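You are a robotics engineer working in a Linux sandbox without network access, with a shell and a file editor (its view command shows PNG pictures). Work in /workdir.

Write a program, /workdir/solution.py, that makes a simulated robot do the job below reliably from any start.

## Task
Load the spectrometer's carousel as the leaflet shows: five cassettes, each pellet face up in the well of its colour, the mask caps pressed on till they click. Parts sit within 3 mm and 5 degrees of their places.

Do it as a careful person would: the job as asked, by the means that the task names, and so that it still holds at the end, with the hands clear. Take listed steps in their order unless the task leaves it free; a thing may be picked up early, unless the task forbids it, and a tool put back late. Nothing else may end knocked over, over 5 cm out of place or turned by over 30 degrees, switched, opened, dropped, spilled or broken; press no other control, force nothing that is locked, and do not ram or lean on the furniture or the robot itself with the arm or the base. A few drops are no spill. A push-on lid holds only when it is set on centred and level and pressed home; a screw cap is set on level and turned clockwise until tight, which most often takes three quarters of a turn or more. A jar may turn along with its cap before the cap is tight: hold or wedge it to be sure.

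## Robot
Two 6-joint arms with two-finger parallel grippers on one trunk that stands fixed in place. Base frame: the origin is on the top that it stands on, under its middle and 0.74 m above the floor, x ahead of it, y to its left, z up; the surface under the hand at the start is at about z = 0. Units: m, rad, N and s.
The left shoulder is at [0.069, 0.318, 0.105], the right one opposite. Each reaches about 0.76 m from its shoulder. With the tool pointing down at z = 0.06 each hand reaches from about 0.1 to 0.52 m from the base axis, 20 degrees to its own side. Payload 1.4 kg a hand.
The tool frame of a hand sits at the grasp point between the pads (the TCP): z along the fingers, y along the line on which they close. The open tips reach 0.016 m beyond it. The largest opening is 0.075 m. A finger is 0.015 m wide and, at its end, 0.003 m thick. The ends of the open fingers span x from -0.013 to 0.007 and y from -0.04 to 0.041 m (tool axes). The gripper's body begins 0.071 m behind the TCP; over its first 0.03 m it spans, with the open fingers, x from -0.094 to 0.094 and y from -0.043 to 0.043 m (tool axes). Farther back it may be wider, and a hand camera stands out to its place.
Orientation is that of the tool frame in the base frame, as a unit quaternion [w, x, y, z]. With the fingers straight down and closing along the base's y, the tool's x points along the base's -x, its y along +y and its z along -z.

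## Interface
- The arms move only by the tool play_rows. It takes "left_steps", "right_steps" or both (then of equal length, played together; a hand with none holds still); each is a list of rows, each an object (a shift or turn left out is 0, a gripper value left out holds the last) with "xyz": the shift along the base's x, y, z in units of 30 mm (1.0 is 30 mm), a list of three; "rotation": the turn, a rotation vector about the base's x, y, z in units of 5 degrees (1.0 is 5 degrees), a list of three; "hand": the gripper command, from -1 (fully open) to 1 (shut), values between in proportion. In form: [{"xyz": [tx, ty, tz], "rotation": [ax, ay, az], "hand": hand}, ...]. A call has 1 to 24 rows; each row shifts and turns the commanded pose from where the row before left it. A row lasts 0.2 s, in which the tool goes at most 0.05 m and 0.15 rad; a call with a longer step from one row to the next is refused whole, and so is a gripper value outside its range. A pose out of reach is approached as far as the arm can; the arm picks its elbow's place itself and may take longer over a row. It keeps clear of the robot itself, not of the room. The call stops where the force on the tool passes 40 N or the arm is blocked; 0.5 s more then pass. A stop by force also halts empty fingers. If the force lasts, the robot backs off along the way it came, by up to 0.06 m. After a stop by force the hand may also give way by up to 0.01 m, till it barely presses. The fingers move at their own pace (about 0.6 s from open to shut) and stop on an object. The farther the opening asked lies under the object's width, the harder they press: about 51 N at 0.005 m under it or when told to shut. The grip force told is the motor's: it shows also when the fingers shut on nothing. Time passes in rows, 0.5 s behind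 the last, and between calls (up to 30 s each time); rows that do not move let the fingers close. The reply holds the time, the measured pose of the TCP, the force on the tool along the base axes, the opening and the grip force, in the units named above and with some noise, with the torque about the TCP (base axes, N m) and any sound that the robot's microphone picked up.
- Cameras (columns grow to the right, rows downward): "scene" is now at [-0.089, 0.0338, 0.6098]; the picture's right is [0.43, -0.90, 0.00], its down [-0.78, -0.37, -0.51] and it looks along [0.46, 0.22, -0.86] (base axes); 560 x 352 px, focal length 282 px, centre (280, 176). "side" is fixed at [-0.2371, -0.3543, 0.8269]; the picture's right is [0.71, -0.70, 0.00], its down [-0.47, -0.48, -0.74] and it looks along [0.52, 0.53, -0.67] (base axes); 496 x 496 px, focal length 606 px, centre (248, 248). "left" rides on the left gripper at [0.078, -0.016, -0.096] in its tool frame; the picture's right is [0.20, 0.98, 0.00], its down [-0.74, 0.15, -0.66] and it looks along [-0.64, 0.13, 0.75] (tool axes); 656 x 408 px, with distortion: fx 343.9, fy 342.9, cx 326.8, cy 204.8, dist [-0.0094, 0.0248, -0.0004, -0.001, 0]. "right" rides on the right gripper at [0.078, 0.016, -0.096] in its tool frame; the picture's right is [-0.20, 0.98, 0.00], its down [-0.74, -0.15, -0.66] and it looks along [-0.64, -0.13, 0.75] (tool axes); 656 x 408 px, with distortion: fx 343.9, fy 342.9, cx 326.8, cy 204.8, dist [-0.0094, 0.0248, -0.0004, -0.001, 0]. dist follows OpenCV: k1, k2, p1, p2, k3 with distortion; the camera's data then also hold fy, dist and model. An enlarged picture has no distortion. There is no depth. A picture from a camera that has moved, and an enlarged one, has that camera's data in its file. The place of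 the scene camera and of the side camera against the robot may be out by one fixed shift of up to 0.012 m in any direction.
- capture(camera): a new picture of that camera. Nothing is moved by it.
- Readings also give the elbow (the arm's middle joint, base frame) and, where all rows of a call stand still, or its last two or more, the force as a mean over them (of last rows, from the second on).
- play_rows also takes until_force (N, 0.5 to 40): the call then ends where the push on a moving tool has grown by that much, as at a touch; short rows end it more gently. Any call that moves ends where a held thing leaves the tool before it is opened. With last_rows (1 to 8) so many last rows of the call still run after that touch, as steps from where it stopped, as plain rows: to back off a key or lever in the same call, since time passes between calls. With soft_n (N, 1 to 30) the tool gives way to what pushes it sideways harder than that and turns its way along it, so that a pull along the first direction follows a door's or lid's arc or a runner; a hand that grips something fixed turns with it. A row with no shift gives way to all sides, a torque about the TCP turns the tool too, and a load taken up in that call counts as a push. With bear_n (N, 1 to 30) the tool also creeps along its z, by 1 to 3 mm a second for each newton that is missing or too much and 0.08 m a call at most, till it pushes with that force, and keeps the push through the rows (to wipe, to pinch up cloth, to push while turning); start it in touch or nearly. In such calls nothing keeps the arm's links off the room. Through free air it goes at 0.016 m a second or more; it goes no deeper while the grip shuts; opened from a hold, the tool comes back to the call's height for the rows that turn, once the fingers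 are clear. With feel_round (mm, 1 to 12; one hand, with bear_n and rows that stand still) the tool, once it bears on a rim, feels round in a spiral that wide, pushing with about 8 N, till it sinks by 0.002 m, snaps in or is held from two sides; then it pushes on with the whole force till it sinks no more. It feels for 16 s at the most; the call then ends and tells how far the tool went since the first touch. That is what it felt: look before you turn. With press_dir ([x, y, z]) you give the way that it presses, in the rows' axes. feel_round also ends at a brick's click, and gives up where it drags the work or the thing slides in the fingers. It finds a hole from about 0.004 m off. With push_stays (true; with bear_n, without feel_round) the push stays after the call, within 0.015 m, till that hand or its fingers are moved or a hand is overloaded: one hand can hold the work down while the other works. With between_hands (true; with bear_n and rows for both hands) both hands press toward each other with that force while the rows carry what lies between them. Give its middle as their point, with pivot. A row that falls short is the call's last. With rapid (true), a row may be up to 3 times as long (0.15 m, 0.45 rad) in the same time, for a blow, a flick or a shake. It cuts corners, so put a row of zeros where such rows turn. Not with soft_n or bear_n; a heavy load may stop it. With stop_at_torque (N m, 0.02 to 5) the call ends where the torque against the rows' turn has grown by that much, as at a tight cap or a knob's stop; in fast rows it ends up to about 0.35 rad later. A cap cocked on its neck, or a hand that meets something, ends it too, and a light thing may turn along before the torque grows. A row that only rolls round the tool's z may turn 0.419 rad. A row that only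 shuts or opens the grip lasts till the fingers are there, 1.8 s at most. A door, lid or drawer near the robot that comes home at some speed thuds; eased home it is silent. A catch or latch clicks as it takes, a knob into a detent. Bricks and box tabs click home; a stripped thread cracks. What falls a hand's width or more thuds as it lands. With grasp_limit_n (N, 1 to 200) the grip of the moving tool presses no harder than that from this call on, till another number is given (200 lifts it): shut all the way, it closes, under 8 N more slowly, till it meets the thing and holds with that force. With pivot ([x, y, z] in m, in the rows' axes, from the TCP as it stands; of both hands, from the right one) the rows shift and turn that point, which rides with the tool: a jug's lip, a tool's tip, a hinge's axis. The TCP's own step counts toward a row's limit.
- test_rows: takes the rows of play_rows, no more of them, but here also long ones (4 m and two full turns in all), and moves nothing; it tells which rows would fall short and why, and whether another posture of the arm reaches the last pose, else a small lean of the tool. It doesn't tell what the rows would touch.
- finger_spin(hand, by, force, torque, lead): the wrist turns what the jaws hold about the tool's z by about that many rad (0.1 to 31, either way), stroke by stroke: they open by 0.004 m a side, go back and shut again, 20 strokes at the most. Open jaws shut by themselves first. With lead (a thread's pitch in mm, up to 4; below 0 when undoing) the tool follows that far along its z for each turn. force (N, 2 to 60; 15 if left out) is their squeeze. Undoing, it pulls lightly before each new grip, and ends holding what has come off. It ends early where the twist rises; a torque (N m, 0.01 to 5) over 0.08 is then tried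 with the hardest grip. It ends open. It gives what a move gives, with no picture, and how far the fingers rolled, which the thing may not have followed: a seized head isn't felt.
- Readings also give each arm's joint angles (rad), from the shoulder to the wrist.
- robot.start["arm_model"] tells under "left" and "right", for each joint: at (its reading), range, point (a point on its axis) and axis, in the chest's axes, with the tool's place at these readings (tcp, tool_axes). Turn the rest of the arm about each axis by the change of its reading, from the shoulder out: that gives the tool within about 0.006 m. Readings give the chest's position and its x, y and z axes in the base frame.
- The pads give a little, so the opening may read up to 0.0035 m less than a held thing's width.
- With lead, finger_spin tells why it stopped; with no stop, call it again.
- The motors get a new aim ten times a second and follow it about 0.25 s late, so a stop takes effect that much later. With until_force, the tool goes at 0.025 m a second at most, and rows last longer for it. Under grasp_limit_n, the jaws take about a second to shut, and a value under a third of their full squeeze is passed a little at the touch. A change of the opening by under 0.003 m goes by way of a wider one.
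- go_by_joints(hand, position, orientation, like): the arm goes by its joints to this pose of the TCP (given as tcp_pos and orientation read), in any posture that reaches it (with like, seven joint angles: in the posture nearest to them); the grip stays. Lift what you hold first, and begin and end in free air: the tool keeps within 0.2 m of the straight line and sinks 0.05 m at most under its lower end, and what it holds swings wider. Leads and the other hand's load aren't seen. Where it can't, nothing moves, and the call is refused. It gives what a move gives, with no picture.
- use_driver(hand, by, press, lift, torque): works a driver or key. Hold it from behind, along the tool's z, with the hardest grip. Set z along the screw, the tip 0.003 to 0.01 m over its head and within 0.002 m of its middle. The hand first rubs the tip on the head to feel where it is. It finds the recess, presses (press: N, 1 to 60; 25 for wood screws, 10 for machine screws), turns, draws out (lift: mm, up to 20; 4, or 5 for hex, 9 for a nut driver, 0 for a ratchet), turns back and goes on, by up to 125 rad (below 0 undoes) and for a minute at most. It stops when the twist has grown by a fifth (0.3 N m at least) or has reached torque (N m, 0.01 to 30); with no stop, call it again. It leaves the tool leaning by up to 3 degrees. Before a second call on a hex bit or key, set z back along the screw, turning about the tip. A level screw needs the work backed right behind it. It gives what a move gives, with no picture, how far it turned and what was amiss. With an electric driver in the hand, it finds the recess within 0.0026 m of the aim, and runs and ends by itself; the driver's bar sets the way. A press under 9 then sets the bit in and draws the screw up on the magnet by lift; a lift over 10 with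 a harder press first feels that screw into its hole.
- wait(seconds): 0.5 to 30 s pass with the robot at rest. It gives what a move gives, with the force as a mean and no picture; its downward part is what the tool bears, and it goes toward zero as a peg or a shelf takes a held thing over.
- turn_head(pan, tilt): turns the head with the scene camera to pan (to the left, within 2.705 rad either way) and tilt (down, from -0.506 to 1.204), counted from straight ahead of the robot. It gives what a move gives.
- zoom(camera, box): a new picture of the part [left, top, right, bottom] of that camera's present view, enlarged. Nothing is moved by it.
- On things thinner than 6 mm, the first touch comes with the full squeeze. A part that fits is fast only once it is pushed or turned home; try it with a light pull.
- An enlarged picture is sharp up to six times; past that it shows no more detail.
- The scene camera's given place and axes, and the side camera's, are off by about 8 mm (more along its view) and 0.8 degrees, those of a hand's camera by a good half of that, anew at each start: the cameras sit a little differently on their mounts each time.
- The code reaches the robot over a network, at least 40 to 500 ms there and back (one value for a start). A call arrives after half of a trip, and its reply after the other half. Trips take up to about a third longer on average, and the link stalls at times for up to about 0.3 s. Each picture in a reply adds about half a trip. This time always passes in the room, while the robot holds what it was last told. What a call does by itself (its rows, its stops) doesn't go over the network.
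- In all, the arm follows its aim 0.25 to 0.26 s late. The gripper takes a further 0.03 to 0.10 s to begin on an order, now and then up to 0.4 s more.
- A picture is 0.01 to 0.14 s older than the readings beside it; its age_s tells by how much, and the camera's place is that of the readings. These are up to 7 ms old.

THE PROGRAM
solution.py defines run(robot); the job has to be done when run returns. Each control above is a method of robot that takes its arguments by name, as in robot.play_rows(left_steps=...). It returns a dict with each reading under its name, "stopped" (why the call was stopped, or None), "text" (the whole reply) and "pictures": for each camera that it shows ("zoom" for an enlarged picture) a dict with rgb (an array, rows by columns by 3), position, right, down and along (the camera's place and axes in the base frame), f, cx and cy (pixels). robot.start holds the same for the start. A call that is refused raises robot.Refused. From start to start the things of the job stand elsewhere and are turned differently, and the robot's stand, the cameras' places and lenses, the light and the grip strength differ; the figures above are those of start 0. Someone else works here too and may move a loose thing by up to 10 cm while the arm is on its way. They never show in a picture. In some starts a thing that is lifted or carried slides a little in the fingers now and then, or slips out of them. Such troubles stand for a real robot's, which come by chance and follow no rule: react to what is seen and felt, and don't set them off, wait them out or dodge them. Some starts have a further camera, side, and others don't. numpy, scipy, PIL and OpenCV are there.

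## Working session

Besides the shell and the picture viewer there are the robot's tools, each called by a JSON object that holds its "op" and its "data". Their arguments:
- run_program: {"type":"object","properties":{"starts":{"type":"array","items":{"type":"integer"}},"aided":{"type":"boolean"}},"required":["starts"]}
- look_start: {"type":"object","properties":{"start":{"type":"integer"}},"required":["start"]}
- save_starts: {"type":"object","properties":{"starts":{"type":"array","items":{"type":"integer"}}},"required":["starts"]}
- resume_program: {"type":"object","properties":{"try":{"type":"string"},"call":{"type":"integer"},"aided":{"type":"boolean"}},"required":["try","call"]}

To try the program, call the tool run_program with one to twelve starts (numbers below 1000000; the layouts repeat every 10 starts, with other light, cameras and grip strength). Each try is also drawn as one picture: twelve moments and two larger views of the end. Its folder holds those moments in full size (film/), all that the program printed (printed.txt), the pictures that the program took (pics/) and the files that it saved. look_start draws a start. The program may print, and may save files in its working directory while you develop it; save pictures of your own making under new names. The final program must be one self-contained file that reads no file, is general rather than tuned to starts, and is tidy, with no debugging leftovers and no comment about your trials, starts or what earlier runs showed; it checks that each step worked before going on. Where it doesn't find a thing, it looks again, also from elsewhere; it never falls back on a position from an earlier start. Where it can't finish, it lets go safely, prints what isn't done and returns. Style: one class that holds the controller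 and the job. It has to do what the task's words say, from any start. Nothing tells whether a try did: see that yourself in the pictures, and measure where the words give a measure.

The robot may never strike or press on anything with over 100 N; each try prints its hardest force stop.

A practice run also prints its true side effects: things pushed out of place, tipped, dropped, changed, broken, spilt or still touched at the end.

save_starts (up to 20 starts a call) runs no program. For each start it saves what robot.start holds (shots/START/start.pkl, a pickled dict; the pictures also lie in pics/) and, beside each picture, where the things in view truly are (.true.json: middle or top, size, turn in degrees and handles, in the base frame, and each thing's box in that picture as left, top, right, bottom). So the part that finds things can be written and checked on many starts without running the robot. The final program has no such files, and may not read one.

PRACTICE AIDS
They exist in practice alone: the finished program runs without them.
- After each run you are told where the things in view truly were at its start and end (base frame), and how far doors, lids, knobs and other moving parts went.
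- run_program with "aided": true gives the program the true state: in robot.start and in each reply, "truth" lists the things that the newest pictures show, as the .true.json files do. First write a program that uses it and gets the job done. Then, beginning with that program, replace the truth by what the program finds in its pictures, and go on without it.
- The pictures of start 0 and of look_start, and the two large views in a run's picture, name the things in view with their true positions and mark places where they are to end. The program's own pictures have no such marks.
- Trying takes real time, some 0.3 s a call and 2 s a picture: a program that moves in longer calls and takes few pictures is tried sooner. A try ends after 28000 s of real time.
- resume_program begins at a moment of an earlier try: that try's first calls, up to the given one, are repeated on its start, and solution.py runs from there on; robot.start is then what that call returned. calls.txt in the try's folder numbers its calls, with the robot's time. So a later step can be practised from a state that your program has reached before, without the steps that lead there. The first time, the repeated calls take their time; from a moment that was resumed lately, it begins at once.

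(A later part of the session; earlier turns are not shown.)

View /workdir/m.png

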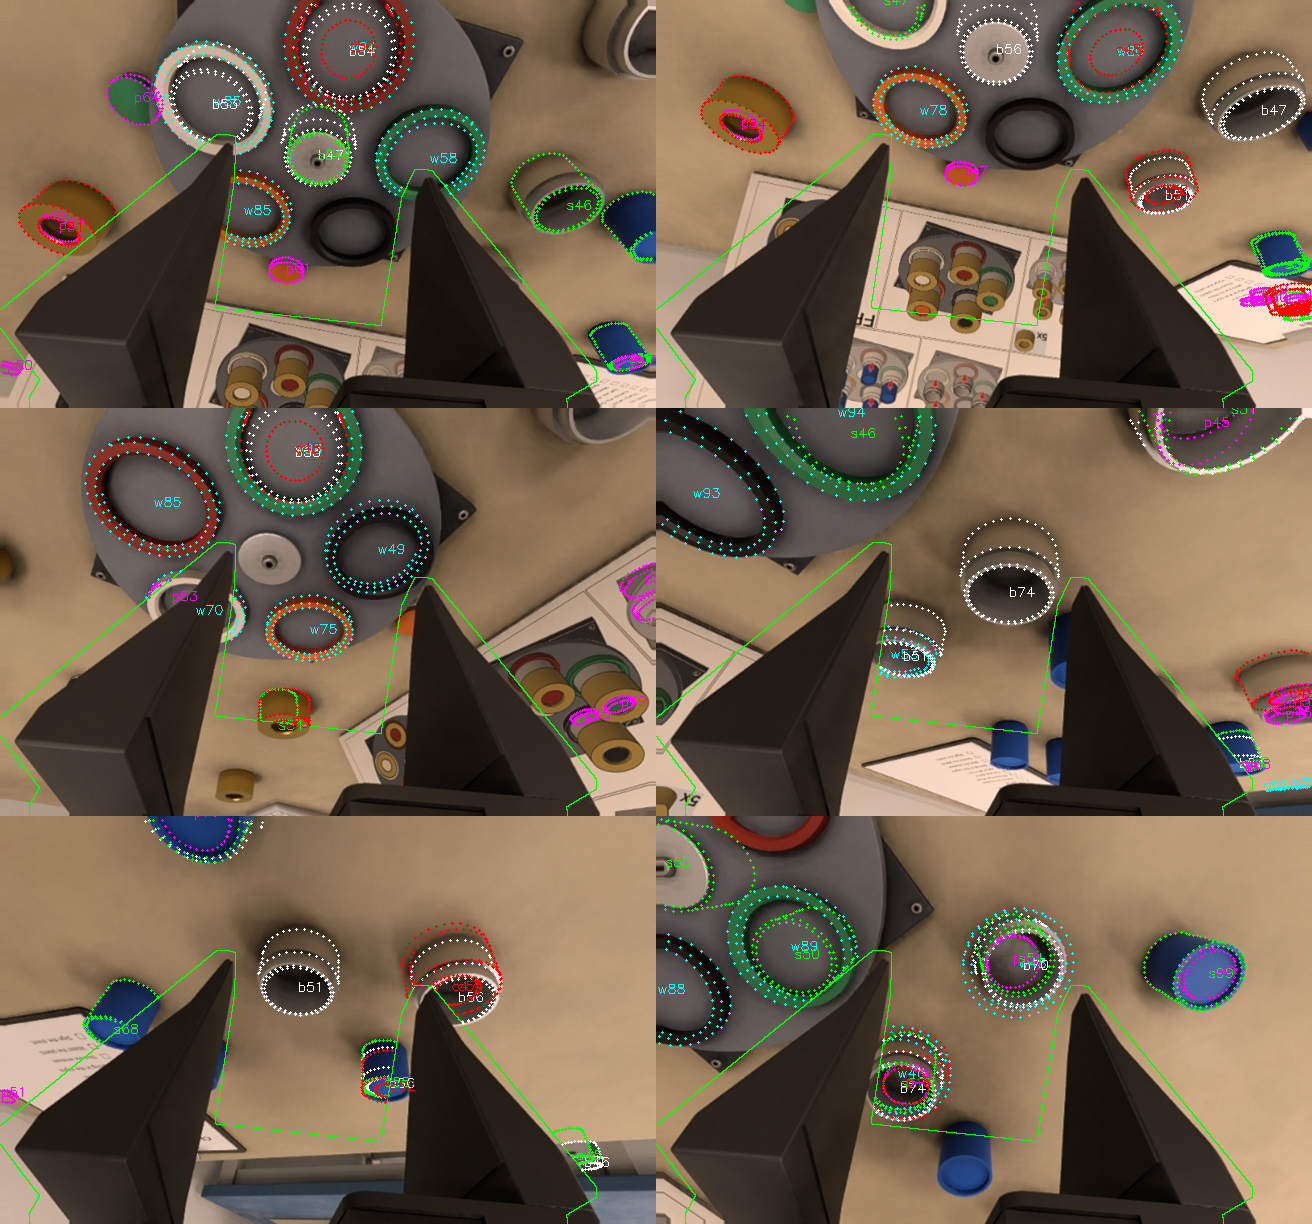

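```bash
cd /workdir; ls -la . dev dev/src runs
```

```text
.:
total 5028
drwxr-xr-x  7 agent agent    4096 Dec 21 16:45 .
drwxr-xr-x 22 root  root     4096 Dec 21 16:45 ..
drwxr-xr-x  3 agent agent    4096 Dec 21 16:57 dev
-rw-r--r--  1 agent agent 2049922 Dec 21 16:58 m.png
drwxr-xr-x  2 agent agent    4096 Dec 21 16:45 pics
drwxr-xr-x 11 agent agent    4096 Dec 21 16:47 runs
-rw-r--r--  1 agent agent 3049489 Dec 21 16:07 s.png
drwxr-xr-x 22 agent agent    4096 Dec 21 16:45 shots
-rw-r--r--  1 agent agent   11447 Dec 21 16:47 solution.py
drwxr-xr-x  3 agent agent    4096 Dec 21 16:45 start0

dev:
total 112
drwxr-xr-x 3 agent agent 4096 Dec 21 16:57 .
drwxr-xr-x 7 agent agent 4096 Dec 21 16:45 ..
-rw-r--r-- 1 agent agent 8458 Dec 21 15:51 ba.py
-rw-r--r-- 1 agent agent  702 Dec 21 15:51 ba1.py
-rw-r--r-- 1 agent agent  778 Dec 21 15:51 ba2.py
-rw-r--r-- 1 agent agent 2406 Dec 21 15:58 ba3.py
-rw-r--r-- 1 agent agent 4461 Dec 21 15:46 base0.py
-rw-r--r-- 1 agent agent 4331 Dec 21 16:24 base1.py
-rw-r--r-- 1 agent agent 2005 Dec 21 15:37 e1.py
-rw-r--r-- 1 agent agent 1549 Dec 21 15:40 e2.py
-rw-r--r-- 1 agent agent 1104 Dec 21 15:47 e3.py
-rw-r--r-- 1 agent agent 2211 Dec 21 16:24 e4.py
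-rw-r--r-- 1 agent agent 2086 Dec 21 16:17 e5.py
-rw-r--r-- 1 agent agent 2655 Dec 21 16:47 e6.py
-rw-r--r-- 1 agent agent 1037 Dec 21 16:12 f1.py
-rw-r--r-- 1 agent agent  582 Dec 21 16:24 f2.py
-rw-r--r-- 1 agent agent 1266 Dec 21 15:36 kin.py
-rw-r--r-- 1 agent agent 1660 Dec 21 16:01 km.py
-rw-r--r-- 1 agent agent 1146 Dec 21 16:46 lay.py
-rw-r--r-- 1 agent agent 1227 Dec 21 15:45 plot.py
-rw-r--r-- 1 agent agent  669 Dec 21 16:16 sh.py
drwxr-xr-x 2 agent agent 4096 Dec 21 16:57 src
-rw-r--r-- 1 agent agent  923 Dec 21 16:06 tq.py
-rw-r--r-- 1 agent agent 1294 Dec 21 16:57 tv.py

dev/src:
total 36
drwxr-xr-x 2 agent agent  4096 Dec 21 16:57 .
drwxr-xr-x 3 agent agent  4096 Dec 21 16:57 ..
-rw-r--r-- 1 agent agent  6963 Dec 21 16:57 a_head.py
-rw-r--r-- 1 agent agent  1996 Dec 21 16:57 b_model.py
-rw-r--r-- 1 agent agent 12474 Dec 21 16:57 c_vision.py

runs:
total 44
drwxr-xr-x 11 agent agent 4096 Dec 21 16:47 .
drwxr-xr-x  7 agent agent 4096 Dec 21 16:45 ..
drwxr-xr-x  2 agent agent 4096 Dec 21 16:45 002_start0
drwxr-xr-x  2 agent agent 4096 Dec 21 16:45 003_start0
drwxr-xr-x  2 agent agent 4096 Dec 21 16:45 004_start0
drwxr-xr-x  2 agent agent 4096 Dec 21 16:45 005_start0
drwxr-xr-x  2 agent agent 4096 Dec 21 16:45 006_start0
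drwxr-xr-x  2 agent agent 4096 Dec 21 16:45 007_start0
drwxr-xr-x  2 agent agent 4096 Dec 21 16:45 008_start0
drwxr-xr-x  2 agent agent 4096 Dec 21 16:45 009_start0
drwxr-xr-x  4 agent agent 4096 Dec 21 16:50 010_start0
```

```bash
cd /workdir/dev; cat src/a_head.py src/b_model.py
```

```text
"""Loads the spectrometer's carousel in the leaflet's order: bodies, supports, pellets, mask caps.

Every thing is found by fitting its outline to the edges in a picture. One Kalman filter holds the
places of the things together with the errors of the arms and cameras, so each picture also
calibrates the robot. Lengths are in metres, angles in radians; the table top is z = 0.
"""
from types import SimpleNamespace as Record

import cv2
import numpy as np
from scipy.optimize import linear_sum_assignment
from scipy.spatial.transform import Rotation

UP = np.array([0.0, 0.0, 1.0])

# The arms. Joints: swing, shoulder, elbow, wrist pitch, wrist yaw, roll.
SIDE = {"left": 1, "right": -1}
FOOT = {arm: np.array([0.06, 0.3 * side, 0.0]) for arm, side in SIDE.items()}
LINKS = ((2, (0.02, 0, 0.105)), (1, (0, 0, 0.264)), (1, (-0.06, 0, 0.245)),
         (1, (0, 0, 0.074)), (0, (0, 0, 0)), (2, (0.044, 0, 0.1663)))
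LOWER = np.array([-2.53, -1.49, 0.24, -1.49, -1.49, -2.01])
UPPER = np.array([2.53, 2.01, 3.0, 1.49, 1.49, 2.01])
STIFFNESS = np.array([80.0, 80.0, 80.0, 10.0, 10.0, 10.0])
SHOULDER = np.eye(6)[1]
WIDEST = 0.075
PAD = np.array([-0.003, 0.0, 0.016])
FINGERTIP = np.array([0.005, 0.039, 0.016])

# What the filter holds for each camera, with the spread expected before any picture.
SHIFT, TILT, MOUNT_SHIFT, MOUNT_TURN = slice(0, 3), slice(3, 6), slice(6, 9), slice(9, 12)
OFFSET, FLEX, DRIFT = slice(12, 18), slice(18, 24), slice(24, 30)
ARM_SPREAD = np.r_[0.015, 0.015, 0.006, 0.012, 0.012, 0.0, [0.004] * 3, [0.01] * 3,
                   0.02, 0.012, 0.012, 0.05, 0.05, 0.05, 0.0, 0.001, 0.001, 0.015, 0.015, 0.0,
                   0.002, 0.001, 0.001, 0.002, 0.002, 0.002]
SCENE_SPREAD = np.r_[0.002, 0.002, 0.008, 0.003, 0.003, 0.0, 0.006, 0.006, 0.01, [0.012] * 3]
BLOCK = {"left": slice(0, 30), "right": slice(30, 60), "scene": slice(60, 72)}

# The map of bare table.
CELL = 0.005
GROUND = np.dstack(np.meshgrid(np.arange(-0.75, 1.05, CELL), np.arange(-1.25, 1.25, CELL), [0.0],
                               indexing="ij"))


def shape(radius, height, circles, wall=(), **more):
    """A round thing. Circles are (radius, height, side): 0 on top, 1 outside, -1 inside."""
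    spans = {0: np.arange(0, 360, 10), 1: np.arange(-80, 81, 10), -1: np.arange(120, 241, 10)}
    rows = [(r, z, np.radians(angle), side, 0) for r, z, side in circles for angle in spans[side]]
    rows += [(radius, z, 0, 0, hand) for z in (np.linspace(*wall) if wall else ()) for hand in (-1, 1)]
    r, z, angle, side, flank = np.array(rows).T
    return Record(radius=radius, height=height, r=r, z=z, angle=angle, side=side, flank=flank, **more)


# face: radius at which the colour shows; hold: height of the fingertips on the part;
# entry and seat: heights of its foot where it meets its guide and where it rests in the carousel.
KINDS = {
    "well": shape(0.033, 0.008, [(0.033, 0.008, 0), (0.0285, 0.008, 0), (0.0265, 0.006, -1),
                                 (0.033, 0.0, 1)], face=0.031, seat=0.022),
    "body": shape(0.026, 0.032, [(0.02255, 0.032, 0), (0.02085, 0.032, 0), (0.026, 0.0241, 1),
                                 (0.026, 0.002, 1)], (0.004, 0.022, 5),
                  face=0.0217, hold=0.011, entry=0.030, seat=0.022),
    "support": shape(0.01945, 0.039, [(0.01945, 0.039, 0), (0.01745, 0.039, 0), (0.01945, 0.0025, 1)],
                     (0.005, 0.036, 9), face=0.008, hold=0.0295, entry=0.054, seat=0.026),
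    "pellet": shape(0.0157, 0.0107, [(0.0157, 0.0107, 0), (0.0158, 0.0054, 1)], (0.006, 0.01, 2),
                    face=0.008, hold=0.0035, entry=0.065, seat=0.062),
    "cap": shape(0.0273, 0.0306, [(0.0273, 0.0306, 0), (0.0146, 0.0306, 0), (0.0273, 0.0008, 1)],
                 (0.003, 0.028, 7), face=0.021, hold=0.012, entry=0.054, seat=0.046),
}
ORDER = ("body", "support", "pellet", "cap")
PITCH_RADIUS, DISC_RADIUS = 0.07, 0.108


def norm(vectors):
    return np.linalg.norm(vectors, axis=-1)


def unit(vectors):
    return vectors / (norm(vectors)[..., None] + 1e-12)


def spin(vector):
    return Rotation.from_rotvec(vector).as_matrix()


def turn(axis, angle):
    """Rotation matrices about the x, y or z axis (0, 1, 2)."""
    matrix = np.zeros(np.shape(angle) + (3, 3))
    i, j = (axis + 1) % 3, (axis + 2) % 3
    matrix[..., axis, axis] = 1
    matrix[..., i, i] = matrix[..., j, j] = np.cos(angle)
    matrix[..., j, i], matrix[..., i, j] = np.sin(angle), -np.sin(angle)
    return matrix


def attitude(heading, lean, roll=0.0):
    """Tool axes with the fingers leaning from straight down toward a heading."""
    return turn(2, heading) @ turn(1, np.pi - lean) @ turn(2, roll)


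def forward(joints):
    """The ends of the links, the TCP last, and the tool's axes, seen from the arm's foot."""
    axes, place, places = np.eye(3), np.zeros(3), []
    for j, (axis, link) in enumerate(LINKS):
        axes = axes @ turn(axis, joints[..., j])
        place = place + axes @ link
        places.append(place)
    return np.stack(places, -2), axes


def inverse(place, axes):
    """The elbow-up joints for a tool pose seen from the arm's foot; NaN where there are none."""
    wrist = place - axes @ LINKS[5][1]
    swing = np.arctan2(wrist[..., 1], wrist[..., 0])
    local = turn(2, -swing) @ axes
    pitch = (np.arctan2(local[..., 0, 2], local[..., 2, 2]) + 1) % (2 * np.pi) - 1
    out = norm(wrist[..., :2]) - 0.02 - 0.074 * np.sin(pitch)
    high = wrist[..., 2] - 0.105 - 0.074 * np.cos(pitch)
    upper, fore = 0.264, np.hypot(0.06, 0.245)
    cosine = (out ** 2 + high ** 2 - upper ** 2 - fore ** 2) / (2 * upper * fore)
    bend = np.arccos(np.where(abs(cosine) <= 1, cosine, np.nan))
    shoulder = np.arctan2(out, high) - np.arctan2(fore * np.sin(bend), upper + fore * cosine)
    elbow = bend + np.arctan2(0.06, 0.245)
    return np.stack([swing, shoulder, elbow, pitch - shoulder - elbow,
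                     -np.arcsin(np.clip(local[..., 1, 2], -1, 1)),
                     np.arctan2(local[..., 1, 0], local[..., 1, 1])], -1)


def weight(joints):
    """Roughly the torque of the arm's own weight on each joint (N m)."""
    pitch, yaw = joints[..., 1:4].sum(-1), joints[..., 4]
    wrist = np.sin(pitch) * (0.4 + 0.65 * np.cos(yaw))
    elbow = wrist + 4.0 * np.sin(joints[..., 1] + joints[..., 2] - 0.24)
    shoulder = elbow + 7.5 * np.sin(joints[..., 1])
    return np.stack([0 * yaw, shoulder, elbow, wrist, 0.65 * np.cos(pitch) * np.sin(yaw), 0 * yaw], -1)


def finger_points(opening):
    """Points on the inner and outer faces of both fingers, in the tool's frame."""
    points = []
    for back in (0.0, 0.008, 0.018, 0.03, 0.044, 0.06, 0.076):
        width = 0.015 + 0.95 * back + 0.6 * max(0.0, back - 0.044)
        for x in np.linspace(0.005, 0.005 - width, 2 + int(width / 0.02)):
            points += [(x, opening / 2 + y, 0.016 - back) for y in (0.0, 0.003 + 0.33 * back)]
    return np.array(points), np.array(points) * (1, -1, 1)


class CarouselLoader:
    """The controller and the job."""

    def __init__(self, robot):
        self.robot, self.reading = robot, robot.start
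        self.state = np.zeros(72)
        self.spread = np.diag(np.r_[ARM_SPREAD, ARM_SPREAD, SCENE_SPREAD] ** 2)
        self.things = []
        self.mount = {}
        for arm in SIDE:
            places, axes = forward(self.joints(arm))
            picture = robot.start["pictures"][arm]
            self.mount[arm] = (axes.T @ (picture["position"] - FOOT[arm] - places[-1]), axes.T @ self.axes_of(picture))

    # ---------------------------------------------------------------- the robot's true pose

    def joints(self, arm):
        read, sign = self.reading[arm + "_joint angles"], -SIDE[arm]
        return np.array([sign * read[0], read[1], read[3], read[4], sign * (read[5] - np.pi / 2), sign * read[6]])

    def chain(self, arm, joints, errors=None):
        """Where the ends of the links and the tool's axes truly are at these readings."""
        errors = self.state[BLOCK[arm]] if errors is None else errors
        places, axes = forward(joints + errors[OFFSET] + errors[DRIFT] + errors[FLEX] * weight(joints))
        tilt = spin(errors[TILT])
        return FOOT[arm] + errors[SHIFT] + places @ tilt.T, tilt @ axes

    def pose(self, arm, joints=None, errors=None):
        places, axes = self.chain(arm, self.joints(arm) if joints is None else joints, errors)
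        return places[..., -1, :], axes

    def camera_pose(self, view, errors):
        if view.camera in SIDE:
            place, axes = self.pose(view.camera, view.joints, errors)
            eye, axes = place + axes @ self.mount[view.camera][0], axes @ self.mount[view.camera][1]
        else:
            eye, axes = view.given[0] + errors[SHIFT], spin(errors[TILT]) @ view.given[1]
        return eye + axes @ errors[MOUNT_SHIFT], axes @ spin(errors[MOUNT_TURN])

    def place_view(self, view):
        view.eye, view.axes = self.camera_pose(view, self.state[BLOCK[view.camera]])
```

```bash
cd /workdir/dev; cat src/c_vision.py; cat tv.py
```

```text
    # ---------------------------------------------------------------- pictures

    def view_of(self, camera, picture):
        """A picture without distortion, with what is needed to work out where it was taken."""
        focal = np.array([picture["f"], picture.get("fy") or picture["f"]])
        centre = np.array([picture["cx"], picture["cy"]]) - 0.5
        rgb = np.ascontiguousarray(picture["rgb"][..., :3], np.uint8)
        if np.any(picture.get("dist")):
            lens = np.array([[focal[0], 0, centre[0]], [0, focal[1], centre[1]], [0, 0, 1]])
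            maps = cv2.initUndistortRectifyMap(lens, np.array(picture["dist"], float), None, lens,
                                               rgb.shape[1::-1], cv2.CV_32FC1)
            rgb = cv2.remap(rgb, *maps, cv2.INTER_CUBIC, borderMode=cv2.BORDER_REPLICATE)
        view = Record(camera=camera, rgb=rgb, focal=focal, centre=centre, levels={},
                      size=np.array(rgb.shape[1::-1]), covered=np.zeros(rgb.shape[:2], np.uint8),
                      given=(np.array(picture["position"]), self.axes_of(picture)))
        if camera in SIDE:
            view.joints = self.joints(camera)
        self.place_view(view)
        if camera in SIDE:
            self.cover_fingers(view)
        return view

    @staticmethod
    def axes_of(picture):
        return Rotation.from_matrix(np.array([picture[k] for k in ("right", "down", "along")]).T).as_matrix()

    def cover_fingers(self, view):
        """Marks the pixels that the hand itself takes up."""
        place, axes = self.pose(view.camera, view.joints)
        palm = np.array([(x, y, z) for x in (-0.09, 0.008) for y in (-0.05, 0.05) for z in (-0.056, -0.075)])
        for points in (*finger_points(self.reading[view.camera + "_opening"]), palm):
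            pixels = self.project(view, place + points @ axes.T)[0]
            cv2.fillConvexPoly(view.covered, cv2.convexHull(np.int32(pixels)), 1)
        view.covered = cv2.dilate(view.covered, np.ones((11, 11), np.uint8))

    @staticmethod
    def project(view, points):
        """Pixels and depths of points."""
        local = (points - view.eye) @ view.axes
        depth = local[..., 2]
        return view.centre + view.focal * local[..., :2] / np.maximum(depth, 0.01)[..., None], depth

    @staticmethod
    def open_at(view, pixels, margin=2):
        """Whether pixels lie in the picture and off the hand."""
        inside = ((pixels > margin) & (pixels < view.size - 1 - margin)).all(-1)
        at = np.int32(np.clip(pixels, 0, view.size - 1))
        return inside & (view.covered[at[..., 1], at[..., 0]] == 0)

    @staticmethod
    def level(view, step):
        """The picture shrunk by a factor, with its edges as complex numbers of the doubled angle."""
        if step not in view.levels:
            lab = cv2.cvtColor(view.rgb.astype(np.float32) / 255, cv2.COLOR_RGB2Lab)
            lab = np.ascontiguousarray(cv2.GaussianBlur(lab, (0, 0), 0.7 * step)[::step, ::step])
            across, down = (cv2.Scharr(lab, -1, *order) / 32 for order in ((1, 0), (0, 1)))
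            doubled = ((across + 1j * down) ** 2).sum(2)
            power = abs(doubled)
            faint = max(0.5, 2.5 * np.sqrt(np.median(power)))
            thin = cv2.Canny(np.int16(across * 100), np.int16(down * 100), 50 * faint, 50 * faint,
                             L2gradient=True) > 0
            field = thin * doubled / (power + faint ** 2)
            real, imag = (3 * cv2.GaussianBlur(np.float32(part), (0, 0), 1.1) for part in (field.real, field.imag))
            field = (real + 1j * imag) / np.maximum(1, np.hypot(real, imag))
            view.levels[step] = Record(lab=lab, field=field, faint=faint)
        return view.levels[step]

    def outline(self, view, kind, foot, axis):
        """Points on a thing's edges, their pixels, their normals there, and which face the camera."""
        form = KINDS[kind]
        foot, axis = foot[..., None, :], axis[..., None, :]
        toward = view.eye - foot
        toward = toward - (toward * axis).sum(-1, keepdims=True) * axis
        reach, ahead = norm(toward), unit(toward)
        aside = np.cross(axis, ahead)
        angle = form.angle + form.flank * np.arccos(np.minimum(1, form.radius / (reach + 1e-9)))
        cos, sin = np.cos(angle)[..., None], np.sin(angle)[..., None]
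        points = foot + form.r[:, None] * (cos * ahead + sin * aside) + form.z[:, None] * axis
        tangents = np.where(form.flank[:, None] != 0, axis, cos * aside - sin * ahead)
        pixels, depth = self.project(view, points)
        along = self.project(view, points + 1e-4 * tangents)[0] - pixels
        normals = np.exp(1j * np.arctan2(along[..., 0], -along[..., 1]))
        facing = np.where(form.flank != 0, reach > 1.3 * form.radius,
                          form.side * (reach * cos[..., 0] - form.r) >= 0)
        return points, pixels, normals, facing & (depth > 0.03) & self.open_at(view, pixels)

    @staticmethod
    def shadowed(view, points, screens):
        """Which points are hidden from the camera by upright cylinders (x, y, radius, foot, top)."""
        if not len(screens):
            return np.zeros(len(points), bool)
        x, y, radius, foot, top = np.asarray(screens).T[:, :, None]
        ray = view.eye - points
        rise = np.maximum(ray[:, 2], 1e-6)
        first = np.maximum(0, (foot - points[:, 2]) / rise)
        last = np.minimum(1, (top - points[:, 2]) / rise)
        dx, dy = points[:, 0] - x, points[:, 1] - y
        nearest = np.clip(-(dx * ray[:, 0] + dy * ray[:, 1]) / (norm(ray[:, :2]) ** 2 + 1e-12), first, last)
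        return ((first < last) & (np.hypot(dx + nearest * ray[:, 0], dy + nearest * ray[:, 1]) < radius)).any(0)

    def agreement(self, view, kind, feet, axes, step, use=True):
        """How well the picture's edges follow the outline at each of many poses, from -1 to 1."""
        field = self.level(view, step).field
        _, pixels, normals, shown = self.outline(view, kind, feet, axes)
        shown = shown & use
        at = np.int32(np.clip(pixels / step + 0.5, 0, np.array(field.shape[::-1]) - 1))
        match = (field[at[..., 1], at[..., 0]] * normals.conj() ** 2).real
        return (match * shown).sum(-1) / np.maximum(shown.sum(-1), 0.6 * np.mean(use) * shown.shape[-1])

    def step_for(self, view, kind, foot):
        """The shrinking factor at which a thing's radius takes some 10 to 20 pixels."""
        size = view.focal[0] * KINDS[kind].radius / np.maximum(self.project(view, foot)[1], 0.03)
        return 2 ** np.int32(np.clip(np.log2(size / 10), 0, 3))

    def fit(self, view, kind, foot, axis=UP, screens=(), lean=0.03):
        """Moves a thing's outline onto the picture's edges, from coarse to fine.

        Returns its pose, the share of the visible outline that lies on an edge, the share that is
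        visible and the covariance of the middle of its top.
        """
        form = KINDS[kind]
        top = foot + form.height * axis
        ray, far = unit(top - view.eye), norm(top - view.eye)
        prior = np.diag([0, 0, 0] + [lean ** -2] * 3) + np.pad(np.eye(3) / (0.03 * far) ** 2, (0, 3))
        offsets, change = np.arange(-3.5, 3.6, 0.5), np.zeros(6)
        steps = [step for step in (8, 4, 2, 1) if step <= self.step_for(view, kind, foot)]
        for step in sorted(2 * steps + [1], reverse=True):
            level = self.level(view, step)
            now_top, now_axis = top + change[:3], spin(change[3:]) @ axis
            points, pixels, normals, shown = self.outline(view, kind, now_top - form.height * now_axis, now_axis)
            shown &= ~self.shadowed(view, points, screens)
            if shown.sum() < 12:
                return None
            points, pixels, normals = points[shown], pixels[shown], normals[shown]
            line = (pixels[:, 0] + 1j * pixels[:, 1])[:, None] / step + normals[:, None] * offsets
            profile, left, right = (
                cv2.remap(level.lab, np.float32(at.real), np.float32(at.imag), cv2.INTER_LINEAR,
                          borderMode=cv2.BORDER_REPLICATE)
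                for at in (line, line + 1j * normals[:, None], line - 1j * normals[:, None]))
            slope = norm(profile[:, 2:] - profile[:, :-2])
            skew = norm(left - right)[:, 1:-1] / 2
            peak = (slope[:, 1:-1] >= slope[:, 2:]) & (slope[:, 1:-1] > slope[:, :-2])
            peak &= (slope > np.maximum(0.7 * level.faint, 2 * skew))[:, 1:-1]
            best = (peak * slope[:, 1:-1] ** 0.5 * np.exp(-offsets[2:-2] ** 2 / 3)).argmax(1)
            before, at, after = (slope[np.arange(len(best)), best + k] for k in range(3))
            miss = offsets[2:-2][best] + 0.25 * (before - after) / np.minimum(before - 2 * at + after, -1e-6)
            miss = np.where(peak.any(1), miss, 9.0)
            normal = np.stack([normals.real, normals.imag], 1)
            depth = (points - view.eye) @ view.axes[:, 2]
            pull = np.c_[normal * view.focal, -(normal * (pixels - view.centre)).sum(1)] @ view.axes.T
            pull = pull / depth[:, None] / step
            rows, move = np.c_[pull, np.cross(points - now_top, pull)], np.zeros(6)
            for scale in (1.5, 0.8, 0.5):
                trust = peak.any(1) * at / (at + level.faint) / (1 + ((miss - rows @ move) / scale) ** 2)
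                information = rows.T @ (trust[:, None] * rows) + prior
                move = np.linalg.solve(information, rows.T @ (trust * miss) - prior @ change)
            change += move
        top, axis = top + change[:3], spin(change[3:]) @ axis
        slack = 0.5 + 0.00025 * view.focal[0] / far
        spread = (np.linalg.inv(information)[:3, :3] + np.eye(3) * 0.00015 ** 2
                  + np.outer(ray, ray) * (0.004 * far) ** 2)
        return Record(kind=kind, top=top, axis=axis, foot=top - form.height * axis, spread=spread,
                      quality=np.mean(abs(miss - rows @ move) < slack), shown=shown.mean())

    def search(self, view, kind, height, near=None, within=np.inf, screens=(), least=0.3, most=12):
        """Fits for the likeliest places of an upright thing whose foot is at a height."""
        form, found = KINDS[kind], []
        use, steps = True, (1, 2, 4, 8)
        if near is not None:
            steps = (self.step_for(view, kind, near),)
            use = ~self.shadowed(view, self.outline(view, kind, near, UP)[0], screens)
        for step in steps:
            pixels = np.dstack(np.meshgrid(*(np.arange(0, size, 1.5 * step) for size in view.size)))
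            rays = np.dstack([(pixels - view.centre) / view.focal, np.ones(pixels.shape[:2])]) @ view.axes.T
            depth = (view.eye[2] - height - form.height) / np.maximum(-rays[..., 2], 1e-6)
            feet = view.eye + rays * depth[..., None] - form.height * UP
            tried = (depth > 0.04) & (depth < view.focal[0] * form.radius / 6)
            if near is None:
                busy = cv2.blur(abs(self.level(view, step).field), (31, 31))
                tried &= cv2.resize(busy, pixels.shape[1::-1]) > 0.06
                tried &= (self.step_for(view, kind, feet) == step) & self.in_reach(feet)
            else:
                tried &= norm(feet - near) < within + 2 * step * depth / view.focal[0]
            score = np.zeros(depth.shape, np.float32)
            if tried.any():
                batches = np.array_split(feet[tried], 1 + tried.sum() // 1000)
                score[tried] = np.concatenate([self.agreement(view, kind, batch, UP, step, use) for batch in batches])
            peaks = (score > least) & (score == cv2.dilate(score, np.ones((5, 5), np.uint8)))
            found += zip(score[peaks], feet[peaks])
        found.sort(key=lambda entry: -entry[0])
        fits = (self.fit(view, kind, foot, UP, screens) for _, foot in found[:most])
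        return [fit for fit in fits if fit]

    @staticmethod
    def in_reach(points):
        return np.minimum(*(norm(points[..., :2] - foot[:2]) for foot in FOOT.values())) < 0.88

    def colour_on(self, view, centre, radius, axis=UP):
        """The colours along a circle."""
        first = unit(np.cross(axis, (0.6, 0.8, 0.01)))
        angles = np.radians(np.arange(0, 360, 10))[:, None]
        points = centre + radius * (np.cos(angles) * first + np.sin(angles) * np.cross(axis, first))
        pixels = self.project(view, points)[0]
        at = np.int32(pixels[self.open_at(view, pixels)] + 0.5)
        return view.rgb[at[:, 1], at[:, 0]].astype(float)
import pickle,glob,json,time,sys
src=''.join(open('/workdir/dev/src/'+f).read() for f in ['a_head.py','b_model.py','c_vision.py']); exec(src)
from plot import grid
np.set_printoptions(precision=1,suppress=True,linewidth=200)
def draw(L,view,fits,k=1):
    im=cv2.resize(view.rgb[:,:,::-1].copy(),None,fx=k,fy=k)
    im[cv2.resize(cv2.morphologyEx(view.covered,cv2.MORPH_GRADIENT,np.ones((2,2))),None,fx=k,fy=k)>0]=(0,255,0)
    for f in fits:
        _,px,_,sh=L.outline(view,f.kind,f.foot,f.axis); col={'well':(255,255,0),'body':(255,255,255),'support':(0,255,0),'pellet':(255,0,255),'cap':(0,0,255)}[f.kind]
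        for p in px[sh]: cv2.circle(im,tuple(np.int32((p+.5)*k)),1,col,-1)
        cv2.putText(im,'%s%d'%(f.kind[0],f.quality*100),tuple(np.int32(L.project(view,f.top)[0]*k)),0,.45,col,1)
    return im
if __name__=='__main__':
    L=CarouselLoader(Record(start=pickle.load(open('../shots/0/start.pkl','rb'))))
    log=pickle.load(open('../runs/004_start0/log.pkl','rb')); ims=[]
    for e in log[::2][:6]:
        L.reading=e['r']; v=L.view_of('left',e['pic']); t=time.time()
        F=[f for k in KINDS for f in L.search(v,k,.022 if k=='well' else 0)]; print(time.time()-t,len(F))
        ims.append(draw(L,v,[f for f in F if f.quality>.45]))
    cv2.imwrite('../m.png',grid(ims,2))
```

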